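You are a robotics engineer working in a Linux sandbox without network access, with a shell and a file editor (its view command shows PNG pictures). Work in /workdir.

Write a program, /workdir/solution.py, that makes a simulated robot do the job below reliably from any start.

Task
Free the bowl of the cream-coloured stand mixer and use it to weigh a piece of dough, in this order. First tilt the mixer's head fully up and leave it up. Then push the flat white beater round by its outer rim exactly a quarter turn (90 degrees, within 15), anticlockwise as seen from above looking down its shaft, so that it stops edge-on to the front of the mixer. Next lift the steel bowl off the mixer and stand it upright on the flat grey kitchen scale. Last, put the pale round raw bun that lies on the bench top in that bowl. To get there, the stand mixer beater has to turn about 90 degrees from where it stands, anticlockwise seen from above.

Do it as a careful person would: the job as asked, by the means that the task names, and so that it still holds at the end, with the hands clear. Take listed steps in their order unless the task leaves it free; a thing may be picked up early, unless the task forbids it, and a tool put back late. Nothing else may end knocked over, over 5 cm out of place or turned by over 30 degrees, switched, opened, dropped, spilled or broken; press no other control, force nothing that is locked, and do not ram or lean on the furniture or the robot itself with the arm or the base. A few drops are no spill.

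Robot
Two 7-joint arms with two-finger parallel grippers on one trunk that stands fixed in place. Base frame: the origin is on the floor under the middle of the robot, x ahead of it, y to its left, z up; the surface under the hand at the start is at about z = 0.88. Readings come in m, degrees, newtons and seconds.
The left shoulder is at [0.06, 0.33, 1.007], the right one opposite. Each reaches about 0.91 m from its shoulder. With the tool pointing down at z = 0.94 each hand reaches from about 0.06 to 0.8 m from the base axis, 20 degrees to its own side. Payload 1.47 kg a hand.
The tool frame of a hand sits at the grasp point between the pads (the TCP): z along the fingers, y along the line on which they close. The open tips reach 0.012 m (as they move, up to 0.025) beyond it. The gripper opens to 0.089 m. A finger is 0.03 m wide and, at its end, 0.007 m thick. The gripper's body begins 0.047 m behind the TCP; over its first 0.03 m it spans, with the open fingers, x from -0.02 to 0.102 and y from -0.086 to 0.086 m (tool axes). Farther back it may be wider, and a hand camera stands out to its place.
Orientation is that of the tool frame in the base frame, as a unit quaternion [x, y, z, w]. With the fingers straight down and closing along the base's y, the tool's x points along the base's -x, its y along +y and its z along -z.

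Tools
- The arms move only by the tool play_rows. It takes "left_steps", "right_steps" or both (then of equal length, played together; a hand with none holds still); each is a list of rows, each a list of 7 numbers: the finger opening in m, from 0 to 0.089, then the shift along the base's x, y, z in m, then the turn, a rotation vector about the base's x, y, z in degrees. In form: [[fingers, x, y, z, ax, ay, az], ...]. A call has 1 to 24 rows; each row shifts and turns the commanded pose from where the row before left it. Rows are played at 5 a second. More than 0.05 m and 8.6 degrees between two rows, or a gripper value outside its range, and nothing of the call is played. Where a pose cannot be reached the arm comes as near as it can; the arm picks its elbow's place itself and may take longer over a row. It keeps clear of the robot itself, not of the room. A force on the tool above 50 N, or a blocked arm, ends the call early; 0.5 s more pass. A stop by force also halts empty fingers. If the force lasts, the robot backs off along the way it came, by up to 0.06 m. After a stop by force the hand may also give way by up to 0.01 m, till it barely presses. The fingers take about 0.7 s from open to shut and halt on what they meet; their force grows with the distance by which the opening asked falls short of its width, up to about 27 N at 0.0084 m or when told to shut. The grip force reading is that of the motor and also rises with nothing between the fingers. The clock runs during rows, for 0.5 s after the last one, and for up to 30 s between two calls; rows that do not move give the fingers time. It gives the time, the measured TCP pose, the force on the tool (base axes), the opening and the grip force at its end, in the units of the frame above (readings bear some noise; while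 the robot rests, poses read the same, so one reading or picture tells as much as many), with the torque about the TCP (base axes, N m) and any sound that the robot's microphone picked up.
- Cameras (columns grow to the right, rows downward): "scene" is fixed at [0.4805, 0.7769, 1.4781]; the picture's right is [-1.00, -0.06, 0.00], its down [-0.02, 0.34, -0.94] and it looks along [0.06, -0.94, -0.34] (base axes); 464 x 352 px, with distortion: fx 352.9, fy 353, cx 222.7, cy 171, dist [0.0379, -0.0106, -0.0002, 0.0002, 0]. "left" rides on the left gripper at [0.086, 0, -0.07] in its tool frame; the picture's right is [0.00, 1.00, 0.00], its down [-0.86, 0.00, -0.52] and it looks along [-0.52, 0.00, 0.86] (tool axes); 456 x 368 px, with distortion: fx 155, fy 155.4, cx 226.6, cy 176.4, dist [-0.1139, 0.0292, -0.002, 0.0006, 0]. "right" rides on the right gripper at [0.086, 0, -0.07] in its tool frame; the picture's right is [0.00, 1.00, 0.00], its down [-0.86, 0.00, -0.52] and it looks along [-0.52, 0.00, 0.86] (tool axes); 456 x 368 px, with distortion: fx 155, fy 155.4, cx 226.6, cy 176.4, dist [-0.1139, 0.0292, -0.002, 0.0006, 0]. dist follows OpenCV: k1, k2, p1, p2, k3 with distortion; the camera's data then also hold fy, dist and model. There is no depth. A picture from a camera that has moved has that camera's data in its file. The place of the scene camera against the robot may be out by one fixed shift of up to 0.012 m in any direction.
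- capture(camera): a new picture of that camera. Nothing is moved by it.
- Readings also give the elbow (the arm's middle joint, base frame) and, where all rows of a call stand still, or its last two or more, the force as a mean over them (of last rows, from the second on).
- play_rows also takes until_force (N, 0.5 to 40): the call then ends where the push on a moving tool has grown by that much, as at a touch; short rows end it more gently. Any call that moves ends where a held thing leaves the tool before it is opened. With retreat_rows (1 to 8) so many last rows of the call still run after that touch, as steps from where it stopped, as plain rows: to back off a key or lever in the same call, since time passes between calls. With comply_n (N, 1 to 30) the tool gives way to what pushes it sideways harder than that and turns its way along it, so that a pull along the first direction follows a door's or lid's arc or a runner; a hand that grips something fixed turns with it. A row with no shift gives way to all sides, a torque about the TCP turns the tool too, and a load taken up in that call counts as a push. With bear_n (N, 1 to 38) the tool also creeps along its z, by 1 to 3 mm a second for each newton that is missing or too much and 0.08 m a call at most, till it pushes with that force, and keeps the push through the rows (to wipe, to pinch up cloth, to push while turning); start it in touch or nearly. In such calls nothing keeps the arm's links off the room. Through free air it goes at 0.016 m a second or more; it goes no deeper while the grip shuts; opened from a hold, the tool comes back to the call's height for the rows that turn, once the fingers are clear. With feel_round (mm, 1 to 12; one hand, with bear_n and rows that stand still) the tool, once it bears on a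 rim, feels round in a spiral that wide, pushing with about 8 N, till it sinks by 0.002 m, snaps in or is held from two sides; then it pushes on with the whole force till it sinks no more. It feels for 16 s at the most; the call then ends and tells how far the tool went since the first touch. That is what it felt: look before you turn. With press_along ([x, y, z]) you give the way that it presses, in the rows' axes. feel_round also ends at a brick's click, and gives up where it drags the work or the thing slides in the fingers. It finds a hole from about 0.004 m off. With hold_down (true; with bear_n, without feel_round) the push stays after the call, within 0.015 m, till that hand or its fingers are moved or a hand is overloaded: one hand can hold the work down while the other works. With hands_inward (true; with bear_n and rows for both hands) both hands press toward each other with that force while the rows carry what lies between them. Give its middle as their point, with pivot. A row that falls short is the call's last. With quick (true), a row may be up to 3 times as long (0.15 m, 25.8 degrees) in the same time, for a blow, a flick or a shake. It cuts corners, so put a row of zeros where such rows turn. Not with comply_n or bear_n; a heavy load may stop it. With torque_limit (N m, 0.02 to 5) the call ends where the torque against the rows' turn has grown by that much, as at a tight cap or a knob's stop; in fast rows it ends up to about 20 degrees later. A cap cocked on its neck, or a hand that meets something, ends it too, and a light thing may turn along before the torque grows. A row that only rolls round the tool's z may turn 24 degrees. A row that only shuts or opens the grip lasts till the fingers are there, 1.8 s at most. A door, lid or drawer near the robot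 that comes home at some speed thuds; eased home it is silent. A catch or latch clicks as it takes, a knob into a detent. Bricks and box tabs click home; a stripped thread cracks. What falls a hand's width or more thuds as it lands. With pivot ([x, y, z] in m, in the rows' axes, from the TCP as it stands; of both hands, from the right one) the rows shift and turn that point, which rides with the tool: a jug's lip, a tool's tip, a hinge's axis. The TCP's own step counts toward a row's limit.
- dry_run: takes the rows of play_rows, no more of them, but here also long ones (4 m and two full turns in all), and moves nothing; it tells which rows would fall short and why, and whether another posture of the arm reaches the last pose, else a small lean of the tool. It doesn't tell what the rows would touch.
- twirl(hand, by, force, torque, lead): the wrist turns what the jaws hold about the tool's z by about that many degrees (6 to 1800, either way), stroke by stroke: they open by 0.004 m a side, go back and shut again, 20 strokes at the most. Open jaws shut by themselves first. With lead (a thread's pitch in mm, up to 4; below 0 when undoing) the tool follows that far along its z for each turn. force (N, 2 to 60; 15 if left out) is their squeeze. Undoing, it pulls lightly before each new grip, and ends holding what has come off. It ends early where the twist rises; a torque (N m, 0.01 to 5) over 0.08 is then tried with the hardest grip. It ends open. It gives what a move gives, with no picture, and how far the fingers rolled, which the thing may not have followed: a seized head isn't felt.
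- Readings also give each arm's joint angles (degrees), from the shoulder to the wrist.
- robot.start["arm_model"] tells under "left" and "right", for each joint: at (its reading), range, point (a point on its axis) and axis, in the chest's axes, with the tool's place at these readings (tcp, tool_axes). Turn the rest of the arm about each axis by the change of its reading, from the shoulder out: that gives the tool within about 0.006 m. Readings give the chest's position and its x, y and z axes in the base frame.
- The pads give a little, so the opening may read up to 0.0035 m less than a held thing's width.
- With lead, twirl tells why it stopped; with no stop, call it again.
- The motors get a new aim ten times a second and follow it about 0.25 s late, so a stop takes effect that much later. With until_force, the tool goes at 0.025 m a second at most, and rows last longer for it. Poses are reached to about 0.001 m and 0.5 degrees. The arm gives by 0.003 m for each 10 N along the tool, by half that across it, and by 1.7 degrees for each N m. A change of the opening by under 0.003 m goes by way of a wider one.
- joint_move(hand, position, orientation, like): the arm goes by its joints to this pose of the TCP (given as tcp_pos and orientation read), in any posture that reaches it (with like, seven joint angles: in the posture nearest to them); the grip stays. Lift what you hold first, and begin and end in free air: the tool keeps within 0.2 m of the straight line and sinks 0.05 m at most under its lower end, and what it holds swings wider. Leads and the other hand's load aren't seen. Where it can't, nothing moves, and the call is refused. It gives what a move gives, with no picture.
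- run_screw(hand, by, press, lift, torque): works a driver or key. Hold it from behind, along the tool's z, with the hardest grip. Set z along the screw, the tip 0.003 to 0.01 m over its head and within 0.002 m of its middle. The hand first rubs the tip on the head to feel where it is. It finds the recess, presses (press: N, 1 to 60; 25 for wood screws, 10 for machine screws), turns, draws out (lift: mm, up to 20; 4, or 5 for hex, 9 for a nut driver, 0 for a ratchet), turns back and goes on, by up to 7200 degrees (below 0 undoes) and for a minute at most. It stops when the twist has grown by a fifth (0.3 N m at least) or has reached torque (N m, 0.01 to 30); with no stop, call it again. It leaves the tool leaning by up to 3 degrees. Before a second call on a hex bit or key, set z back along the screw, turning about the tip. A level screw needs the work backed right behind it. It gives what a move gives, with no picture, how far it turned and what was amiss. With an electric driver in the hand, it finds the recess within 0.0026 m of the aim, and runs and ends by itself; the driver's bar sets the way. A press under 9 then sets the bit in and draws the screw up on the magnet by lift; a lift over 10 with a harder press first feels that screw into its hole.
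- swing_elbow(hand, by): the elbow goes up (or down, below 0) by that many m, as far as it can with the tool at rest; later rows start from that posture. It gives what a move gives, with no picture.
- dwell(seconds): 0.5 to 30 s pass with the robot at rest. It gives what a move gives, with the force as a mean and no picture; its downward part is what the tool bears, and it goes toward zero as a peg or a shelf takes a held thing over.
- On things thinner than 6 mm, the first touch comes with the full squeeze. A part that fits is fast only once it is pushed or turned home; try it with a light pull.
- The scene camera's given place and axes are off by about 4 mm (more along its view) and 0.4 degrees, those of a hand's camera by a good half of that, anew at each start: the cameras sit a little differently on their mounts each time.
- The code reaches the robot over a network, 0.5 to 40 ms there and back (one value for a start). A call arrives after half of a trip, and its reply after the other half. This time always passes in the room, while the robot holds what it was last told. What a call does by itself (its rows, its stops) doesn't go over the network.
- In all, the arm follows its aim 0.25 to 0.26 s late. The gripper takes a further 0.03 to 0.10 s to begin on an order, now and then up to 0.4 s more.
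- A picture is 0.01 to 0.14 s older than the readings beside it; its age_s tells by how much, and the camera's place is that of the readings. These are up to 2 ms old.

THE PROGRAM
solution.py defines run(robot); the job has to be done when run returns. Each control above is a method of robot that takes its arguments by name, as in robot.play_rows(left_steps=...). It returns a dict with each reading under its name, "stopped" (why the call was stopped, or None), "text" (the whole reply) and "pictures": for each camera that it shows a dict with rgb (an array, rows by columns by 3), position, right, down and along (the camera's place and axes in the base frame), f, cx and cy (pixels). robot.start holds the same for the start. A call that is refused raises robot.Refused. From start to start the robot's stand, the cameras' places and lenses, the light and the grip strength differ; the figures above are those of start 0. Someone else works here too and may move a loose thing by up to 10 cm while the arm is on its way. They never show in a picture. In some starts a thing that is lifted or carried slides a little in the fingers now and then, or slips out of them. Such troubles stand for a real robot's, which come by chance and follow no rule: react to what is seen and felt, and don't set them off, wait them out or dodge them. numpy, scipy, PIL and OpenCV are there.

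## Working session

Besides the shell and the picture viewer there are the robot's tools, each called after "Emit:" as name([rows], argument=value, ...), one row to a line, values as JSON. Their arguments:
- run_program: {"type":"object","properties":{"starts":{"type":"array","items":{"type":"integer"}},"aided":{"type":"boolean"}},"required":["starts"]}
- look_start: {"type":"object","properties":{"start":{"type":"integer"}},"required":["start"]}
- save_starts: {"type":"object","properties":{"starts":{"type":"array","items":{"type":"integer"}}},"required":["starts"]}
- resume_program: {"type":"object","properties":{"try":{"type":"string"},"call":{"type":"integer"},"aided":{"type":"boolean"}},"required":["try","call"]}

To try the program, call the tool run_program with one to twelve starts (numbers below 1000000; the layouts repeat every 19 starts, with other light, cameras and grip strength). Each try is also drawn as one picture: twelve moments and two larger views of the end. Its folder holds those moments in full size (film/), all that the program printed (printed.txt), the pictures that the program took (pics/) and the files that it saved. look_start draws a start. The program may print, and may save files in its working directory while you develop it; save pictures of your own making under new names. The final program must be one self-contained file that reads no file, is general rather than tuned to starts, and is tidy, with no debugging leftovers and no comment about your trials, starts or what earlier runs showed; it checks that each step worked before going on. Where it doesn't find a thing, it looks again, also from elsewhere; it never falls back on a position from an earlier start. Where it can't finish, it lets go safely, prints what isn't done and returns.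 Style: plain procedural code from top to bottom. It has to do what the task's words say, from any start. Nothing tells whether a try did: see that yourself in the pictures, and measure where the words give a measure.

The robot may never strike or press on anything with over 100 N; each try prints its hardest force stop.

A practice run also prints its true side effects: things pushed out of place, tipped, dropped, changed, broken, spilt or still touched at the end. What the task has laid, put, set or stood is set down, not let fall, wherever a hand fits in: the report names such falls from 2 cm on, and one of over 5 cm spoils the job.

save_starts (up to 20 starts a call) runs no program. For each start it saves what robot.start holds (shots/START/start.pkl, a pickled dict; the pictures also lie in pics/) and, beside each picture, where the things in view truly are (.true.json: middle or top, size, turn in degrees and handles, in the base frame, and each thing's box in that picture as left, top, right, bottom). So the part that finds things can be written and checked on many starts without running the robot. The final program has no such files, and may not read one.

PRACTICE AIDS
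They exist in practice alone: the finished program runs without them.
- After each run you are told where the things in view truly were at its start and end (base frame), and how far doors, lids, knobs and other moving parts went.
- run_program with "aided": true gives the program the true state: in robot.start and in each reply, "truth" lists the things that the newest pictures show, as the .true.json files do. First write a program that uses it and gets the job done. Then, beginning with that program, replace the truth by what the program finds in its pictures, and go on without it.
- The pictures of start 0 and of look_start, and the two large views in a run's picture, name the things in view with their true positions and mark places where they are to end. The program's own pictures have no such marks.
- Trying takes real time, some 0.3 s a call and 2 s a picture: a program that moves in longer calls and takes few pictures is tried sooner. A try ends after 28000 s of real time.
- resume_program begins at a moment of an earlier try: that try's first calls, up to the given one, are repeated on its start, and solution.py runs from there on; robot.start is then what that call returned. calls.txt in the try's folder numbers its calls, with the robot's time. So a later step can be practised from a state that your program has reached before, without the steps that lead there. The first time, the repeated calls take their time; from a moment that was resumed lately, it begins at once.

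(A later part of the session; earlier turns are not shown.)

View /workdir/m.png

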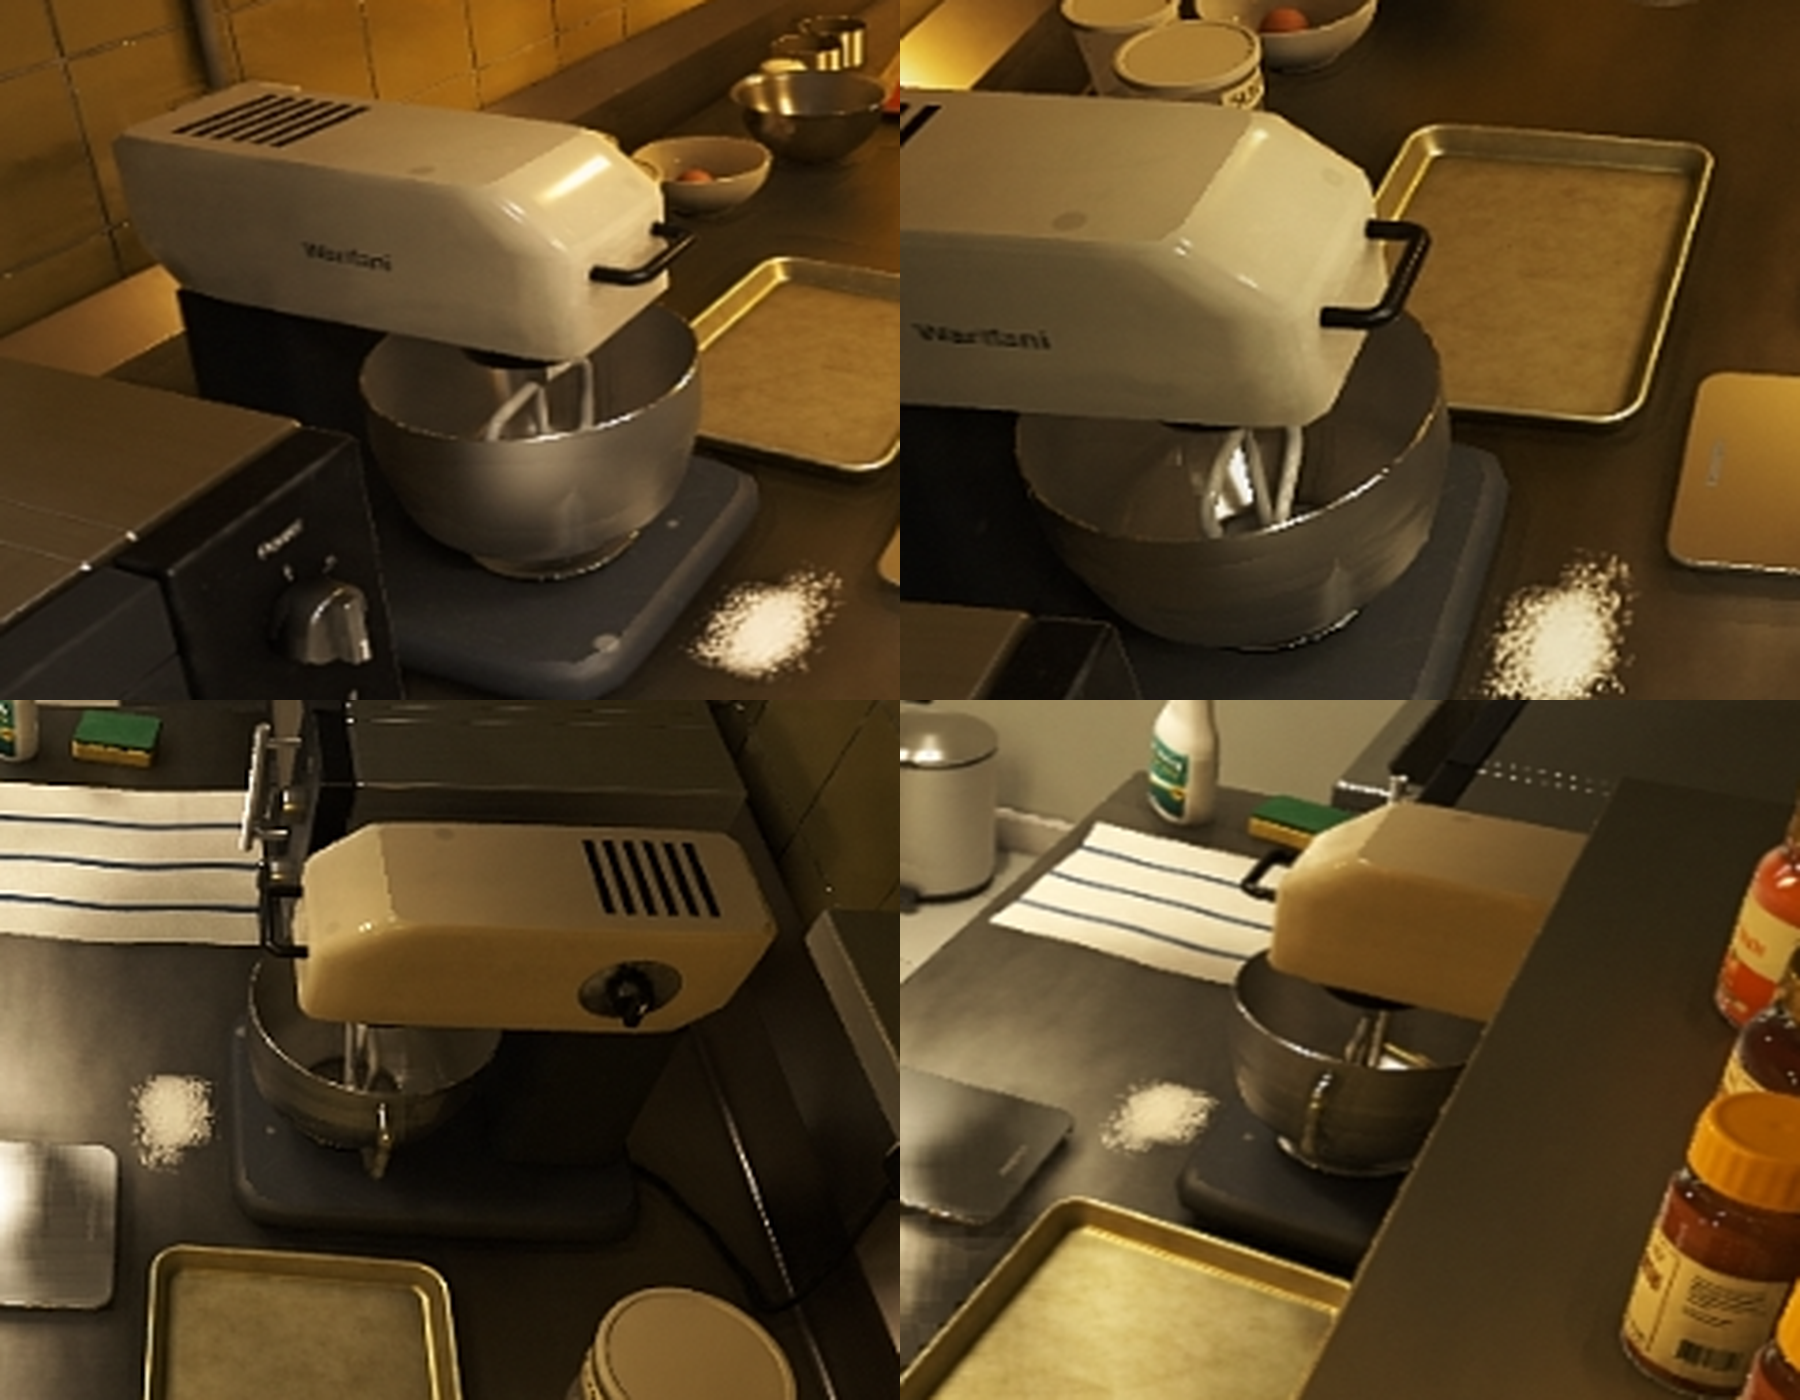

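View /workdir/m_left.png

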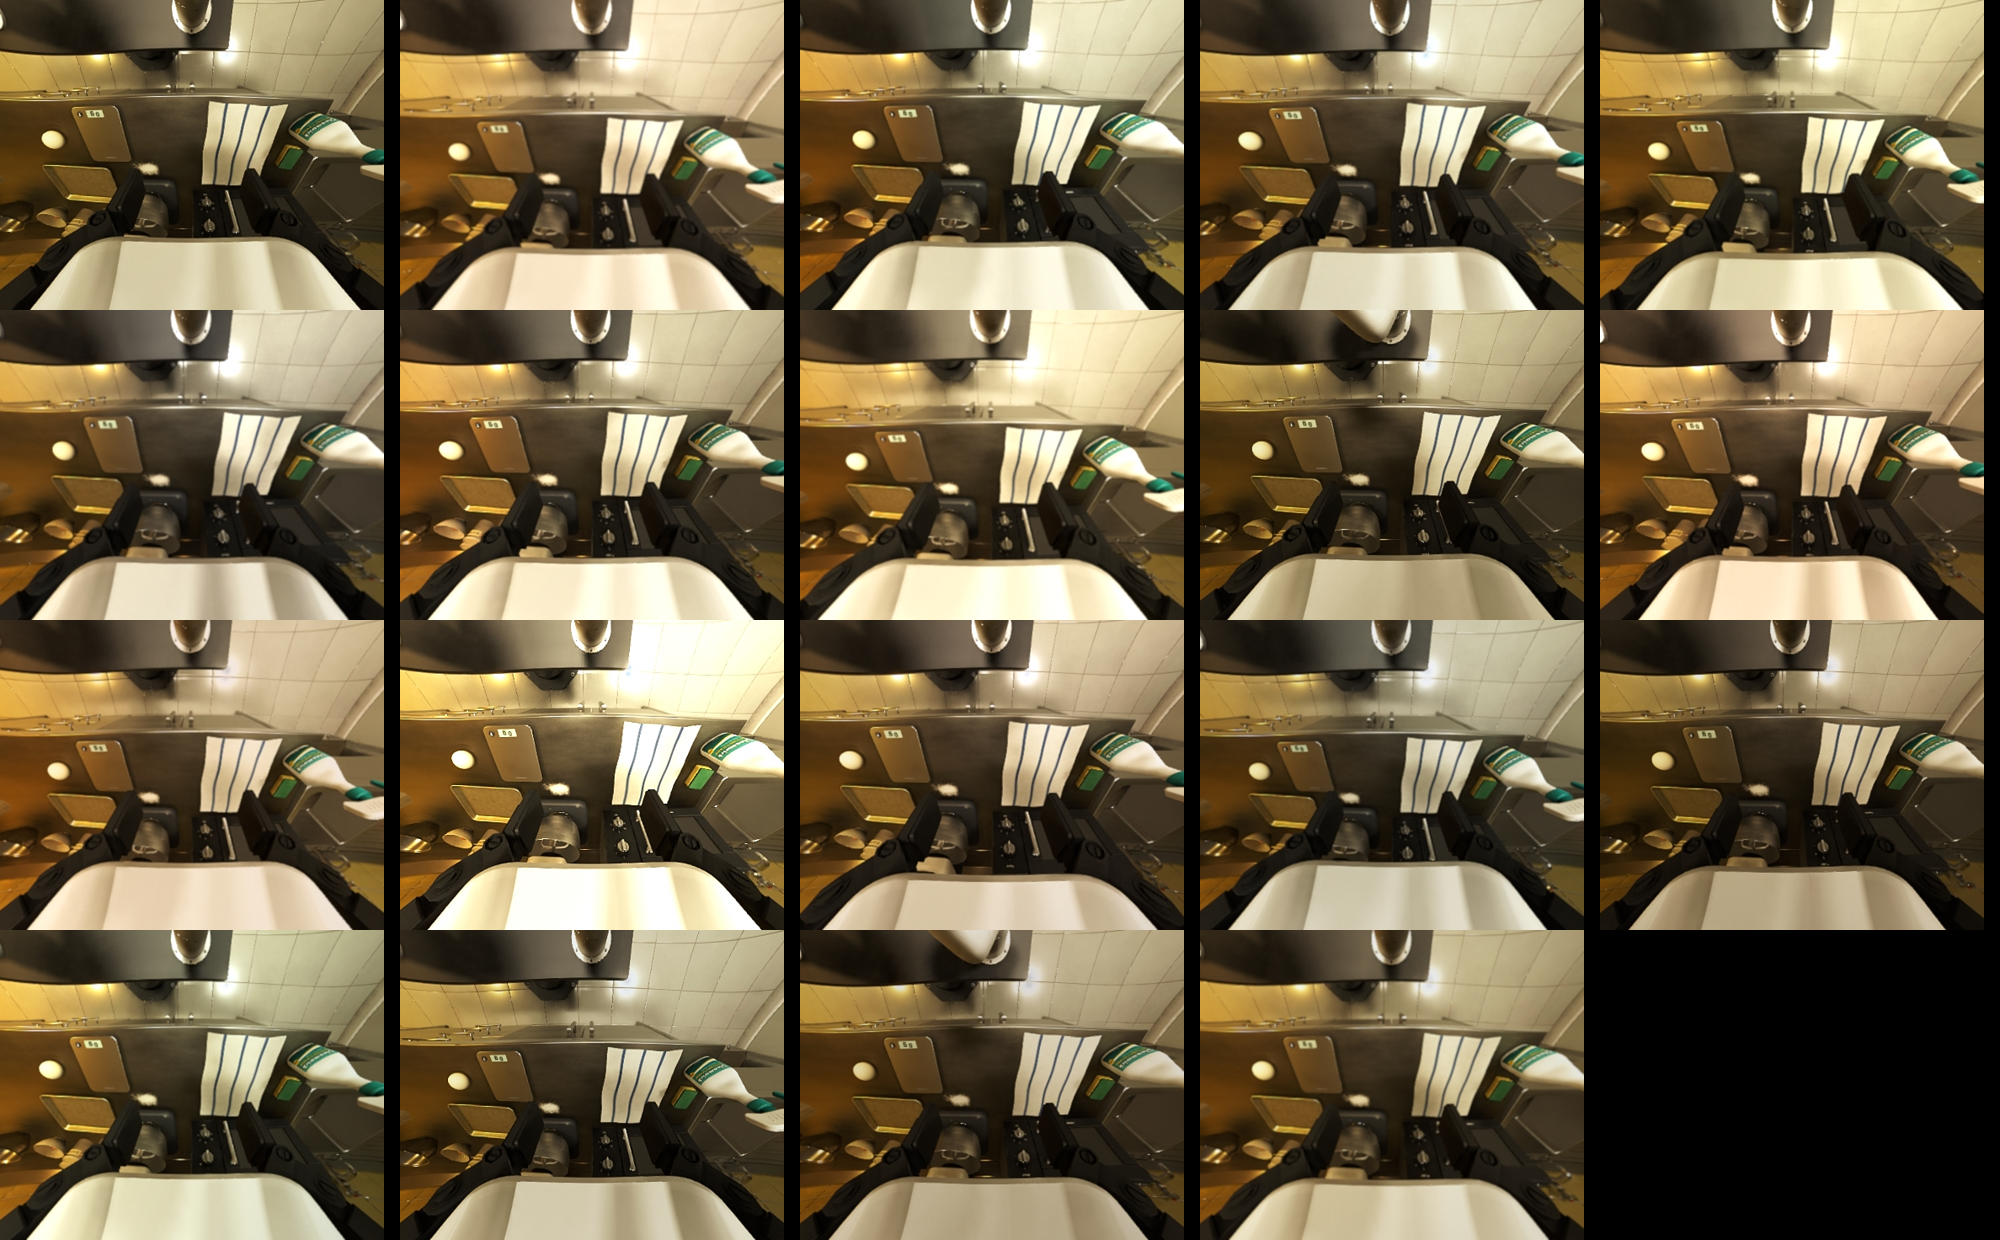

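```bash
cd /workdir; mkdir -p dev; cat > dev/kin.py <<'E'
import numpy as np, pickle
from scipy.spatial.transform import Rotation as Rot
from scipy.optimize import least_squares
S=pickle.load(open('/workdir/shots/0/start.pkl','rb'))
M=S['arm_model']; CH=np.array(S['chest position'])
def rot(a,t):
    a=np.asarray(a,float);a=a/np.linalg.norm(a);K=np.array([[0,-a[2],a[1]],[a[2],0,-a[0]],[-a[1],a[0],0]])
    return np.eye(3)+np.sin(t)*K+(1-np.cos(t))*K@K
def fk(h,q,pts=False):
    m=M[h];R=np.eye(3);t=np.zeros(3);P=[]
    for i in range(7):
        p=np.array(m['point'][i]);P.append(R@p+t+CH)
        r=rot(m['axis'][i],np.radians(q[i]-m['at'][i]))
        t=R@(p-r@p)+t;R=R@r
    out=(R@np.array(m['tcp'])+t+CH,R@np.array(m['tool_axes']).T)
    return out+(P,) if pts else out
def ik(h,p,R,q0,w=1e-4):
    rg=np.array(M[h]['range']);q0=np.clip(q0,rg[:,0]+2.01,rg[:,1]-2.01)
    def f(q):
        a,b=fk(h,q);return np.r_[a-p,0.2*Rot.from_matrix(b@R.T).as_rotvec(),w*np.radians(q-q0)]
    s=least_squares(f,q0,bounds=(rg[:,0]+2,rg[:,1]-2),max_nfev=80)
    return s.x,np.linalg.norm(s.fun[:3]),np.degrees(np.linalg.norm(s.fun[3:6])/0.2)
def ori(yaw,pitch,roll):
    # fingers point along yaw, pitch down; roll 0: camera below, 180: camera above
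    z=np.array([np.cos(np.radians(pitch))*np.cos(np.radians(yaw)),np.cos(np.radians(pitch))*np.sin(np.radians(yaw)),-np.sin(np.radians(pitch))])
    y=np.array([-np.sin(np.radians(yaw)),np.cos(np.radians(yaw)),0]);x=np.cross(y,z)
    return np.c_[x,y,z]@rot([0,0,1],np.radians(roll))
E
cat > dev/t1.py <<'E'
from kin import *
np.set_printoptions(precision=3,suppress=True,linewidth=160)
for s in range(19):
    d=pickle.load(open(f'/workdir/shots/{s}/start.pkl','rb'))
    print(s,d['left_joint angles'],d['left_elbow'],d['right_joint angles'],d['right_elbow'], fk('left',d['left_joint angles'])[0])
print(ori(0,90,0))
q=np.array(M['left']['at'])
for roll in (90,-90,0,180):
  for pitch in (-25,-10,0,15):
    out=[]
    for th in (0,25,50):
        p=np.array([1.005,.14,1.112])+rot([0,1,0],np.radians(th))@np.array([-.301,0,.056])
        best=None
        for k in range(4):
            r=ik('left',p,ori(-10,pitch,roll),q+np.random.randn(7)*40*(k>0))
            if best is None or r[1]<best[1]-1e-4: best=r
        out.append((round(best[1]*1000,1),round(best[2],1),best[0].round().astype(int).tolist()))
    print(roll,pitch,out)
E
cd dev; time python3 t1.py
```

```text
0 [87.1, -51.3, -32.7, 97.0, -31.0, 125.1, -133.8] [0.0789, 0.5302, 1.2245] [60.4, -40.2, -28.5, 99.1, -20.0, 116.0, -151.2] [0.0035, -0.4753, 1.2622] [0.327 0.331 1.229]
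1 [87.1, -51.3, -32.7, 97.0, -31.0, 125.1, -133.8] [0.0798, 0.5315, 1.2279] [60.4, -40.2, -28.5, 99.1, -20.0, 116.0, -151.2] [0.0066, -0.4763, 1.2614] [0.327 0.331 1.229]
2 [87.1, -51.3, -32.7, 97.0, -31.0, 125.1, -133.8] [0.0789, 0.5295, 1.2227] [60.4, -40.2, -28.5, 99.1, -20.0, 116.0, -151.2] [0.0059, -0.4745, 1.2604] [0.327 0.331 1.229]
3 [87.1, -51.3, -32.7, 97.0, -31.0, 125.1, -133.8] [0.0795, 0.53, 1.223] [60.4, -40.2, -28.5, 99.1, -20.0, 116.0, -151.2] [0.0053, -0.4749, 1.2612] [0.327 0.331 1.229]
4 [87.1, -51.3, -32.7, 97.0, -31.0, 125.1, -133.8] [0.0809, 0.5304, 1.2241] [60.4, -40.2, -28.5, 99.1, -20.0, 116.0, -151.2] [0.0075, -0.4762, 1.2611] [0.327 0.331 1.229]
5 [87.1, -51.3, -32.7, 97.0, -31.0, 125.1, -133.8] [0.0776, 0.5341, 1.2268] [60.4, -40.2, -28.5, 99.1, -20.0, 116.0, -151.2] [0.0067, -0.4762, 1.2591] [0.327 0.331 1.229]
6 [87.1, -51.3, -32.7, 97.0, -31.0, 125.1, -133.8] [0.0795, 0.5312, 1.2261] [60.4, -40.2, -28.5, 99.1, -20.0, 116.0, -151.2] [0.0043, -0.4742, 1.2602] [0.327 0.331 1.229]
7 [87.1, -51.3, -32.7, 97.0, -31.0, 125.1, -133.8] [0.078, 0.5315, 1.2236] [60.4, -40.2, -28.5, 99.1, -20.0, 116.0, -151.2] [0.0058, -0.4749, 1.2597] [0.327 0.331 1.229]
8 [-60.7, -40.3, 28.6, 99.1, 20.2, 116.1, 151.0] [0.0043, 0.1837, 1.259] [60.4, -40.2, -28.5, 99.1, -20.0, 116.0, -151.2] [0.0105, -0.4797, 1.2625] [0.327 0.33  1.229]
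9 [87.1, -51.3, -32.7, 97.0, -31.0, 125.1, -133.8] [0.0781, 0.5369, 1.2271] [60.4, -40.2, -28.5, 99.1, -20.0, 116.0, -151.2] [0.0072, -0.4751, 1.2592] [0.327 0.331 1.229]
10 [87.1, -51.3, -32.7, 97.0, -31.0, 125.1, -133.8] [0.0759, 0.5315, 1.2254] [60.4, -40.2, -28.5, 99.1, -20.0, 116.0, -151.2] [0.0041, -0.4783, 1.2576] [0.327 0.331 1.229]
11 [87.1, -51.3, -32.7, 97.0, -31.0, 125.1, -133.8] [0.0781, 0.5339, 1.2231] [60.4, -40.2, -28.5, 99.1, -20.0, 116.0, -151.2] [0.0055, -0.4787, 1.2626] [0.327 0.331 1.229]
12 [87.1, -51.3, -32.7, 97.0, -31.0, 125.1, -133.8] [0.0817, 0.5308, 1.2223] [60.4, -40.2, -28.5, 99.1, -20.0, 116.0, -151.2] [0.0076, -0.4782, 1.2608] [0.327 0.331 1.229]
13 [87.1, -51.3, -32.7, 97.0, -31.0, 125.1, -133.8] [0.0765, 0.5298, 1.2218] [60.4, -40.2, -28.5, 99.1, -20.0, 116.0, -151.2] [0.0072, -0.4788, 1.2612] [0.327 0.331 1.229]
14 [87.1, -51.3, -32.7, 97.0, -31.0, 125.1, -133.8] [0.0783, 0.5335, 1.2268] [60.4, -40.2, -28.5, 99.1, -20.0, 116.0, -151.2] [0.0044, -0.4781, 1.2565] [0.327 0.331 1.229]
15 [87.1, -51.3, -32.7, 97.0, -31.0, 125.1, -133.8] [0.0791, 0.5315, 1.2261] [60.4, -40.2, -28.5, 99.1, -20.0, 116.0, -151.2] [0.0081, -0.4736, 1.2604] [0.327 0.331 1.229]
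16 [87.1, -51.3, -32.7, 97.0, -31.0, 125.1, -133.8] [0.076, 0.5342, 1.2269] [60.4, -40.2, -28.5, 99.1, -20.0, 116.0, -151.2] [0.0054, -0.4765, 1.263] [0.327 0.331 1.229]
17 [-60.7, -40.3, 28.6, 99.1, 20.2, 116.1, 151.0] [0.0038, 0.1824, 1.2601] [60.4, -40.2, -28.5, 99.1, -20.0, 116.0, -151.2] [0.0062, -0.4752, 1.2601] [0.327 0.33  1.229]
18 [87.1, -51.3, -32.7, 97.0, -31.0, 125.1, -133.8] [0.0789, 0.5332, 1.2265] [60.4, -40.2, -28.5, 99.1, -20.0, 116.0, -151.2] [0.0066, -0.473, 1.2612] [0.327 0.331 1.229]
[[-1.  0.  0.]
 [ 0.  1.  0.]
 [-0.  0. -1.]]
90 -25 [(np.float64(0.0), np.float64(0.0), [60, 13, -43, 119, -168, 63, -90]), (np.float64(0.0), np.float64(0.0), [52, 16, -40, 94, -170, 41, -89]), (np.float64(1.1), np.float64(0.1), [-1, 57, 61, 22, -173, 10, -152])]
90 -10 [(np.float64(0.0), np.float64(0.0), [59, 7, -42, 113, -167, 38, -97]), (np.float64(0.0), np.float64(0.0), [50, 16, -40, 83, -169, 15, -90]), (np.float64(11.5), np.float64(2.8), [10, 45, -8, 32, -90, -3, -173])]
90 0 [(np.float64(0.0), np.float64(0.0), [75, 10, -61, 106, -167, 20, -94]), (np.float64(0.0), np.float64(0.0), [135, -32, -102, 86, -128, 23, -173]), (np.float64(0.0), np.float64(0.0), [27, 47, -32, 36, 34, 10, 80])]
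90 15 [(np.float64(0.0), np.float64(0.0), [36, 9, -27, 97, -128, -1, -138]), (np.float64(0.0), np.float64(0.0), [73, 29, -70, 85, 61, 12, 55]), (np.float64(17.5), np.float64(2.9), [173, -57, -86, 33, -102, 46, 115])]
-90 -25 [(np.float64(0.0), np.float64(0.0), [52, 43, -44, 109, 18, -73, -72]), (np.float64(0.0), np.float64(0.0), [157, -17, -135, 95, -173, 44, 69]), (np.float64(0.8), np.float64(0.1), [19, 66, -102, 23, 0, -15, 9])]
-90 -10 [(np.float64(0.0), np.float64(0.0), [125, -79, -78, 118, -173, 55, 1]), (np.float64(0.0), np.float64(0.0), [133, -56, -82, 92, -155, 39, 4]), (np.float64(0.0), np.float64(0.0), [171, -70, -71, 37, -144, 27, -45])]
-90 0 [(np.float64(0.0), np.float64(0.0), [121, -57, -81, 114, -152, 47, 8]), (np.float64(0.0), np.float64(0.0), [136, -65, -74, 91, -139, 46, -20]), (np.float64(0.7), np.float64(0.0), [173, -63, -81, 33, -121, 34, -56])]
-90 15 [(np.float64(0.0), np.float64(0.0), [127, -71, -71, 112, -131, 58, -21]), (np.float64(0.0), np.float64(0.0), [138, -55, -76, 84, -111, 50, -35]), (np.float64(12.5), np.float64(2.2), [16, 48, -6, 23, 0, 32, -85])]
0 -25 [(np.float64(0.0), np.float64(0.0), [168, -11, -148, 119, -173, 65, -13]), (np.float64(0.0), np.float64(0.0), [157, -17, -135, 95, -173, 44, -21]), (np.float64(0.8), np.float64(0.1), [19, 66, -102, 23, 0, -15, -81])]
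0 -10 [(np.float64(0.0), np.float64(0.0), [122, -56, -85, 117, -169, 51, -68]), (np.float64(0.0), np.float64(0.0), [132, -47, -88, 91, -154, 35, -76]), (np.float64(0.0), np.float64(0.0), [171, -68, -75, 36, -141, 25, -133])]
0 0 [(np.float64(0.0), np.float64(0.0), [122, -58, -81, 115, -152, 47, -82]), (np.float64(0.0), np.float64(0.0), [133, -44, -90, 88, -131, 32, -93]), (np.float64(0.0), np.float64(0.0), [14, 44, -3, 39, -13, 8, -165])]
0 15 [(np.float64(0.0), np.float64(0.0), [28, 8, -18, 97, -126, 0, -52]), (np.float64(0.0), np.float64(0.0), [136, -35, -97, 83, -91, 31, -121]), (np.float64(12.6), np.float64(2.2), [14, 48, 0, 23, -7, 33, -173])]
180 -25 [(np.float64(0.0), np.float64(0.0), [153, -102, -72, 111, -24, -66, -103]), (np.float64(0.0), np.float64(0.0), [157, -72, -81, 89, -6, -58, -84]), (np.float64(5.1), np.float64(0.7), [14, 81, -173, 21, 157, 6, 14])]
180 -10 [(np.float64(0.0), np.float64(0.0), [149, -52, -101, 113, 12, -68, -61]), (np.float64(0.0), np.float64(0.0), [156, -41, -105, 90, 27, -49, -67]), (np.float64(0.0), np.float64(0.0), [23, 48, -18, 40, 23, -7, -11])]
180 0 [(np.float64(0.0), np.float64(0.0), [149, -36, -107, 114, 28, -56, -54]), (np.float64(0.0), np.float64(0.0), [165, -27, -123, 85, 53, -34, -72]), (np.float64(0.0), np.float64(0.0), [23, 45, -22, 38, 19, 8, -3])]
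180 15 [(np.float64(0.0), np.float64(0.0), [65, 11, -46, 117, 21, -19, -10]), (np.float64(0.0), np.float64(0.0), [136, -36, -97, 83, -92, 31, 59]), (np.float64(12.6), np.float64(2.2), [16, 48, -6, 23, 0, 32, 5])]
real	0m19.684s
user	0m19.241s
sys	0m0.177s
```

```bash
cd /workdir; cat > dev/lib.py <<'E'
import numpy as np, pickle, cv2
from scipy.spatial.transform import Rotation as Rot
np.set_printoptions(precision=4,suppress=True,linewidth=160)
ST={}
def rot(a,deg): 
    a=np.asarray(a,float); return Rot.from_rotvec(a/np.linalg.norm(a)*np.radians(deg)).as_matrix()
def ori(yaw,pitch,roll):
    return rot([0,0,1],yaw)@rot([0,1,0],90+pitch)@rot([0,0,1],roll)
def note(r):
    ST.update({k:v for k,v in r.items() if k!='pictures'}); return r
def pose(h): return np.array(ST[h+'_tcp_pos']),Rot.from_quat(ST[h+'_orientation']).as_matrix()
def rows_to(h,ways,grip,step=0.04,astep=8):
    p,R=pose(h);rows=[]
    for p2,R2 in ways:
        if R2 is None:R2=R
        p2=np.asarray(p2,float)
        v=Rot.from_matrix(R2@R.T).as_rotvec(degrees=True)
        n=max(1,int(np.ceil(max(np.linalg.norm(p2-p)/step,np.linalg.norm(v)/astep))))
        rows+=[[float(grip),*map(float,(p2-p)/n),*map(float,v/n)]]*n
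        p,R=p2,R2
    return rows
def show(tag,h):
    p,R=pose(h)
    print(tag,'t',ST['time'],'p',p,'z',R[:,2].round(3),'F',ST[h+'_ft_force'],'T',ST[h+'_torque'],'open',ST[h+'_opening'],ST[h+'_gripper_force'],'q',ST[h+'_joint angles'],'stop',ST['stopped'],[l for l in ST['text'].split('\n') if 'sound' in l.lower()])
def go(robot,h,ways,grip,step=0.04,astep=8,tag='go',**kw):
    rows=rows_to(h,ways,grip,step,astep)
    for i in range(0,len(rows),24):
        r=note(robot.play_rows(**{h+'_steps':rows[i:i+24]},**kw))
        if r['stopped']:break
    show(tag,h);return r
def fingers(robot,h,g,n=1):
    r=note(robot.play_rows(**{h+'_steps':[[g,0,0,0,0,0,0]]*n}));show('fingers',h);return r
def jmove(robot,h,p,R,like=None):
    kw={} if like is None else {'like':list(like)}
    r=note(robot.joint_move(hand=h,position=list(map(float,p)),orientation=Rot.from_matrix(R).as_quat().tolist(),**kw));show('jm',h);return r
def snap(robot,cam,name):
    r=robot.capture(camera=cam);note(r)
    pickle.dump(r,open(name+'.pkl','wb'));return r['pictures'][cam]
def truth(r=None):
    t=(r or ST).get('truth');return t
E
cat > dev/e1.py <<'E'
def run(robot):
    note(robot.start)
    print(robot.start.get('truth'))
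    print([a for a in dir(robot) if not a.startswith('_')])
    r=go(robot,'left',[([.45,.2,1.2],ori(0,30,0))],.089)
    print(r.keys(),r['pictures'].keys());print(r['text'])
    snap(robot,'left','a0')
    go(robot,'left',[([.50,.14,1.25],ori(0,0,0))],.089);snap(robot,'left','a1')
    go(robot,'left',[([.56,.14,1.254],ori(0,0,0))],.089);snap(robot,'left','a2')
    go(robot,'left',[([.56,.14,1.17],ori(0,0,0))],.089);snap(robot,'left','a3')
    go(robot,'left',[([.56,.14,1.10],ori(0,10,0))],.089);snap(robot,'left','a4')
    go(robot,'left',[([.56,.26,1.12],ori(-25,15,0))],.089);snap(robot,'left','a5')
    go(robot,'right',[([.58,-.12,1.10],ori(50,15,0))],.089);snap(robot,'right','a6')
    go(robot,'right',[([.68,-.10,1.10],ori(60,15,0))],.089);snap(robot,'right','a7')
    go(robot,'right',[([.50,-.10,1.10],ori(0,80,0))],.089);snap(robot,'right','a8')
E
cat > dev/mk.sh <<'E'
#!/bin/sh
cat /workdir/dev/lib.py /workdir/dev/$1.py > /workdir/solution.py
E
chmod +x dev/mk.sh; dev/mk.sh e1; python3 -c "
import solution as s
print(s.ori(0,90,0))"
```

```text
[[-1.  0.  0.]
 [ 0.  1.  0.]
 [-0.  0. -1.]]
```

Emit:
run_program(starts=[0], aided=true)

```text
start 0: the program ran to its end; ended at 15 s after 18 calls; force stops 0; side effects: none; picture: runs/002_start0/film.png
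truly, at the start (base frame, m): stand mixer head middle [0.831, 0.14, 1.166], turned to -0.0 degrees (shut 0.0, open 50.0); stand mixer beater middle [0.75, 0.14, 1.011], turned to 0.0 degrees (shut 0.0, open 180.0); mixer bowl middle [0.75, 0.122, 0.996], turned -90.0 degrees; kitchen scale pan top [0.458, 0.01, 0.898], turned -90.0 degrees; raw bun middle [0.45, -0.2, 0.904]; microwave power dial middle [0.695, 0.392, 1.074], turned to 180.0 degrees (shut 0.0, open 180.0); tea towel middle [0.511, 0.51, 0.881], its own corners [[0.327, 0.649, 0.881], [0.325, 0.386, 0.881], [0.687, 0.377, 0.881], [0.69, 0.64, 0.881]], 100% lying open; kitchen scale tare button middle [0.354, -0.045, 0.899], slid to -0.0 (shut 0.0, open 0.002); kitchen cleaner bottle trigger middle [0.366, 0.758, 1.105], turned to -0.0 degrees (shut 0.0, open 20.0)
truly, at the end (base frame, m): stand mixer head middle [0.831, 0.14, 1.166], turned to -0.0 degrees (shut 0.0, open 50.0); stand mixer beater middle [0.75, 0.14, 1.011], turned to 0.0 degrees (shut 0.0, open 180.0); mixer bowl middle [0.75, 0.122, 0.996], turned -90.0 degrees; raw bun middle [0.45, -0.2, 0.904]; microwave power dial middle [0.695, 0.392, 1.074], turned to 180.0 degrees (shut 0.0, open 180.0); microwave timer dial middle [0.695, 0.392, 0.977], turned to 0.0 degrees (shut 0.0, open 300.0); small baking tray middle [0.695, -0.18, 0.893], turned -92.0 degrees; kitchen scale middle [0.44, 0.01, 0.889], turned -90.0 degrees; tea towel middle [0.511, 0.51, 0.881], its own corners [[0.327, 0.649, 0.881], [0.325, 0.386, 0.881], [0.687, 0.377, 0.881], [0.69, 0.64, 0.881]], 100% lying open; stand mixer middle [0.82, 0.14, 0.992], turned -90.0 degrees; stand mixer speed dial middle [0.905, 0.067, 1.168], turned to 0.0 degrees (shut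 0.0, open 120.0); flour tub lid middle [0.95, -0.15, 1.001], turned -82.0 degrees; microwave door middle [0.723, 0.621, 1.021], turned to 0.0 degrees (shut 0.0, open 100.0); flour tub middle [0.95, -0.15, 0.941], turned -82.0 degrees; sugar tub lid middle [0.96, -0.305, 0.991], turned -96.0 degrees
truly, parts that move: stand mixer head turns from 0 (shut) to 50 (open) degrees: -0 at the start, -0 to -0 on the way, -0 at the end; stand mixer beater turns from 0 (shut) to 180 (open) degrees: 0 at the start, 0 to 0 on the way, 0 at the end; microwave power dial turns from 0 (shut) to 180 (open) degrees: 180 at the start, 180 to 180 on the way, 180 at the end; kitchen scale tare button slides from 0 (shut) to 2 (open) mm: -0 at the start, -0 to -0 on the way, -0 at the end; kitchen cleaner bottle trigger turns from 0 (shut) to 20 (open) degrees: -0 at the start, -0 to -0 on the way, -0 at the end; microwave timer dial turns from 0 (shut) to 300 (open) degrees: 0 at the start, 0 to 0 on the way, 0 at the end; microwave door turns from 0 (shut) to 100 (open) degrees: 0 at the start, 0 to 0 on the way, 0 at the end; stand mixer speed dial turns from 0 (shut) to 120 (open) degrees: 0 at the start, 0 to 0 on the way, 0 at the end
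ight_orientation', 'right_ft_force', 'right_torque', 'right_opening', 'right_gripper_force', 'right_joint angles', 'right_elbow', "left joints allow a turn about the tool's z of", 'chest position', 'chest axes', 'truth', 'pictures']) dict_keys([])
time: 2.1
left_tcp_pos: [0.4489, 0.2004, 1.1978]
left_orientation: [-0.003, 0.866, 0.001, 0.501]
left_ft_force: [-0.1, -0.7, -0.5]
left_torque: [0.01, -0.06, 0.0]
left_opening: 0.0889
left_gripper_force: 0.0
left_joint angles: [84.0, -60.4, -28.1, 140.1, -80.4, 73.3, -107.8]
left_elbow: [0.0592, 0.563, 1.1954]
right_tcp_pos: [0.3269, -0.3299, 1.2294]
right_orientation: [0.0, 1.0, 0.0, 0.0]
right_ft_force: [0.8, 0.0, 0.7]
right_torque: [0.01, 0.0, -0.03]
right_opening: 0.0887
right_gripper_force: 0.1
right_joint angles: [60.4, -40.2, -28.5, 99.2, -20.1, 116.0, -151.2]
right_elbow: [0.0035, -0.4753, 1.2622]
left joints allow a turn about the tool's z of: [60.0, -290.0]
chest position: [-0.0, 0.0003, 1.0069]
chest axes: [[1.0, 0.0, 0.0001], [0.0, 1.0, -0.0001], [-0.0001, 0.0001, 1.0]]
go t 3.5 p [0.501  0.1392 1.2528] z [ 1.    -0.003 -0.001] F [0.2, -1.0, -0.3] T [0.0, 0.03, 0.02] open 0.0889 0.0 q [85.5, -46.9, -33.8, 139.8, -117.6, 64.4, -81.7] stop None []
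go t 4.4 p [0.5595 0.1405 1.2548] z [ 1.    -0.004 -0.001] F [-0.6, -0.8, -0.4] T [-0.02, -0.01, -0.01] open 0.0889 0.1 q [89.1, -40.0, -44.1, 131.3, -122.8, 57.5, -79.2] stop None []
go t 5.5 p [0.5626 0.1403 1.1685] z [1.    0.006 0.   ] F [-0.6, 0.3, -0.4] T [0.0, -0.01, -0.02] open 0.0889 0.1 q [89.9, -36.8, -50.1, 139.8, -132.3, 60.5, -65.4] stop None []
go t 6.6 p [0.5595 0.1405 1.1006] z [ 0.985 -0.    -0.17 ] F [-0.5, -0.2, 0.2] T [-0.01, 0.03, 0.04] open 0.0889 0.1 q [91.8, -35.4, -54.7, 141.9, -126.8, 56.8, -65.4] stop None []
go t 7.9 p [0.5577 0.259  1.1201] z [ 0.875 -0.409 -0.26 ] F [0.2, -0.7, -0.6] T [-0.03, 0.03, 0.04] open 0.0889 0.0 q [72.3, -49.5, -68.5, 134.3, -129.6, 3.6, -96.8] stop None []
go t 11.1 p [ 0.5811 -0.1204  1.0981] z [ 0.623  0.739 -0.255] F [0.4, 0.1, -0.4] T [-0.01, 0.04, 0.0] open 0.0887 0.0 q [105.2, -40.2, -94.0, 129.1, -78.6, -18.4, -153.9] stop None []
go t 12.5 p [ 0.6787 -0.0993  1.1022] z [ 0.476  0.839 -0.264] F [0.6, -0.4, 0.3] T [-0.02, -0.01, 0.05] open 0.0887 0.1 q [152.4, -43.7, -136.9, 74.7, -123.6, -42.6, -98.9] stop None []
go t 14.6 p [ 0.5801 -0.1022  1.1007] z [ 0.511  0.402 -0.76 ] F [0.9, 0.6, -0.4] T [-0.02, 0.01, 0.01] open 0.0887 0.0 q [175.7, -16.9, -151.7, 77.7, -175.1, -48.4, -5.9] stop None []
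```

```bash
cd /workdir; ls -R runs/002_start0 | head -70; cat runs/002_start0/calls.txt; head -c 3000 runs/002_start0/printed.txt
cat > dev/mont.py <<'E'
import sys,pickle,glob,numpy as np
from PIL import Image,ImageDraw
out=sys.argv[1];sc=float(sys.argv[2]);nc=int(sys.argv[3]);fs=sys.argv[4:]
ims=[]
for f in fs:
    if f.endswith('.pkl'):
        r=pickle.load(open(f,'rb'));im=Image.fromarray(list(r['pictures'].values())[0]['rgb'])
    else: im=Image.open(f).convert('RGB')
    im=im.resize((int(im.width*sc),int(im.height*sc)),Image.LANCZOS);ImageDraw.Draw(im).text((3,3),f[-34:],fill=(0,255,0));ims.append(im)
w=max(i.width for i in ims);h=max(i.height for i in ims)
W=Image.new('RGB',(w*nc,h*((len(ims)+nc-1)//nc)))
for i,im in enumerate(ims):W.paste(im,((i%nc)*w,(i//nc)*h))
W.save(out)
E
python3 dev/mont.py m.png 1.4 3 runs/002_start0/pics/*left.png runs/002_start0/pics/*right.png
```

```text
runs/002_start0:
a0.pkl
a1.pkl
a2.pkl
a3.pkl
a4.pkl
a5.pkl
a6.pkl
a7.pkl
a8.pkl
calls.txt
film
film.png
pics
printed.txt
solution.py

runs/002_start0/film:
00_0s.png
01_0s.png
02_6s.png
03_6s.png
04_6s.png
05_6s.png
06_11s.png
07_11s.png
08_11s.png
09_11s.png
10_15s.png
11_15s.png

runs/002_start0/pics:
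000_left.json
000_left.png
000_right.json
000_right.png
000_scene.json
000_scene.png
002_left.json
002_left.png
004_left.json
004_left.png
006_left.json
006_left.png
009_left.json
009_left.png
011_left.json
011_left.png
013_left.json
013_left.png
016_right.json
016_right.png
018_right.json
018_right.png
020_right.json
020_right.png
1 2.1 s play_rows
2 2.1 s capture
3 3.5 s play_rows
4 3.5 s capture
5 4.4 s play_rows
6 4.4 s capture
7 5.5 s play_rows
8 5.5 s capture
9 6.6 s play_rows
10 6.6 s capture
11 7.9 s play_rows
12 7.9 s capture
13 11.1 s play_rows
14 11.1 s capture
15 12.5 s play_rows
16 12.5 s capture
17 14.6 s play_rows
18 14.6 s capture
[{'name': 'stand mixer head', 'centre': [0.831, 0.14, 1.166], 'handles': [[0.654, 0.14, 1.168]], 'moves': 'turns', 'axis': [0.0, 1.0, 0.0], 'pivot': [0.955, 0.14, 1.112], 'now': -0.0, 'shut_open': [0.0, 50.0]}, {'name': 'stand mixer beater', 'centre': [0.75, 0.14, 1.011], 'moves': 'turns', 'axis': [0.0, 0.0, 1.0], 'pivot': [0.75, 0.14, 1.068], 'now': 0.0, 'shut_open': [0.0, 180.0]}, {'name': 'mixer bowl', 'centre': [0.75, 0.122, 0.996], 'size': [0.237, 0.2, 0.15], 'yaw': -90.0, 'tilt': 0, 'foot_top_z': [0.92, 1.071], 'handles': [[0.75, 0.01, 1.02]]}, {'name': 'kitchen scale pan', 'top': [0.458, 0.01, 0.898], 'size': [0.146, 0.14], 'yaw': -90.0}, {'name': 'raw bun', 'centre': [0.45, -0.2, 0.904], 'corners': [[0.486, -0.2, 0.898], [0.45, -0.164, 0.898], [0.415, -0.2, 0.897], [0.45, -0.236, 0.898]], 'top_z': 0.929}, {'name': 'microwave power dial', 'centre': [0.695, 0.392, 1.074], 'handles': [[0.695, 0.392, 1.074]], 'moves': 'turns', 'axis': [1.0, 0.0, 0.0], 'pivot': [0.709, 0.392, 1.074], 'now': 180.0, 'shut_open': [0.0, 180.0]}, {'name': 'tea towel', 'centre': [0.511, 0.51, 0.881], 'corners': [[0.687, 0.377, 0.881], [0.69, 0.64,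 0.881], [0.327, 0.649, 0.881], [0.325, 0.386, 0.881]], 'top_z': 0.883, 'own_corners': [[0.327, 0.649, 0.881], [0.325, 0.386, 0.881], [0.687, 0.377, 0.881], [0.69, 0.64, 0.881]], 'lies_open': 1.0}, {'name': 'kitchen scale tare button', 'centre': [0.354, -0.045, 0.899], 'handles': [[0.354, -0.045, 0.901]], 'moves': 'slides', 'axis': [0.0, 0.0, -1.0], 'now': -0.0, 'shut_open': [0.0, 0.002]}, {'name': 'kitchen cleaner bottle trigger', 'centre': [0.366, 0.758, 1.105], 'handles': [[0.362, 0.763, 1.1]], 'moves': 'turns', 'axis': [-0.77, -0.64, 0.0], 'pivot': [0.369, 0.755, 1.128], 'now': -0.0, 'shut_open': [0.0, 20.0]}]
['Refused', 'start']
go t 2.1 p [0.4489 0.2004 1.1978] z [ 0.867  0.005 -0.498] F [-0.1, -0.7, -0.5] T [0.01, -0.06, 0.0] open 0.0889 0.0 q [84.0, -60.4, -28.1, 140.1, -80.4, 73.3, -107.8] stop None []
dict_keys(['stopped', 'text', 'time', 'left_tcp_pos', 'left_orientation', 'left_ft_force', 'left_torque', 'left_opening', 'left_gripper_force', 'left_joint angles', 'left_elbow', 'right_tcp_pos', 'right_orientation', 'right_ft_force', 'right_torque', 'right_opening', 'right_gripper_force', 'right_joint angles', 'right_elbow', "left joints allow a turn about the tool's z of", 'chest position', 'chest axes', 'truth', 'pictures']) dict_keys([])
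time: 2.1
left_tcp_pos: [0.4489, 0.2004, 1.1978]
left_orientation: [-0.003, 0.866, 0.001, 0.501]
left_ft_force: [-0.1, -0.7, -0.5]
left_torque: [0.01, -0.06, 0.0]
left_opening: 0.0889
left_gripper_force: 0.0
left_joint angles: [84.0, -60.4, -28.1, 140.1, -80.4, 73.3, -107.8]
left_elbow: [0.0592, 0.563, 1.1954]
right_tcp_pos: [0.3269, -0.3299, 1.2294]
right_orientation: [0.0, 1.0, 0.0, 0.0]
right_ft_force: [0.8, 0.0, 0.7]
right_torque: [0.01, 0.0, -0.03]
right_opening: 0.0887
right_gripper_force: 0.1
right_joint angles: [60.4, -40.2, -28.5, 99.2, -20.1, 116.0, -151.2]
right_elbow
```

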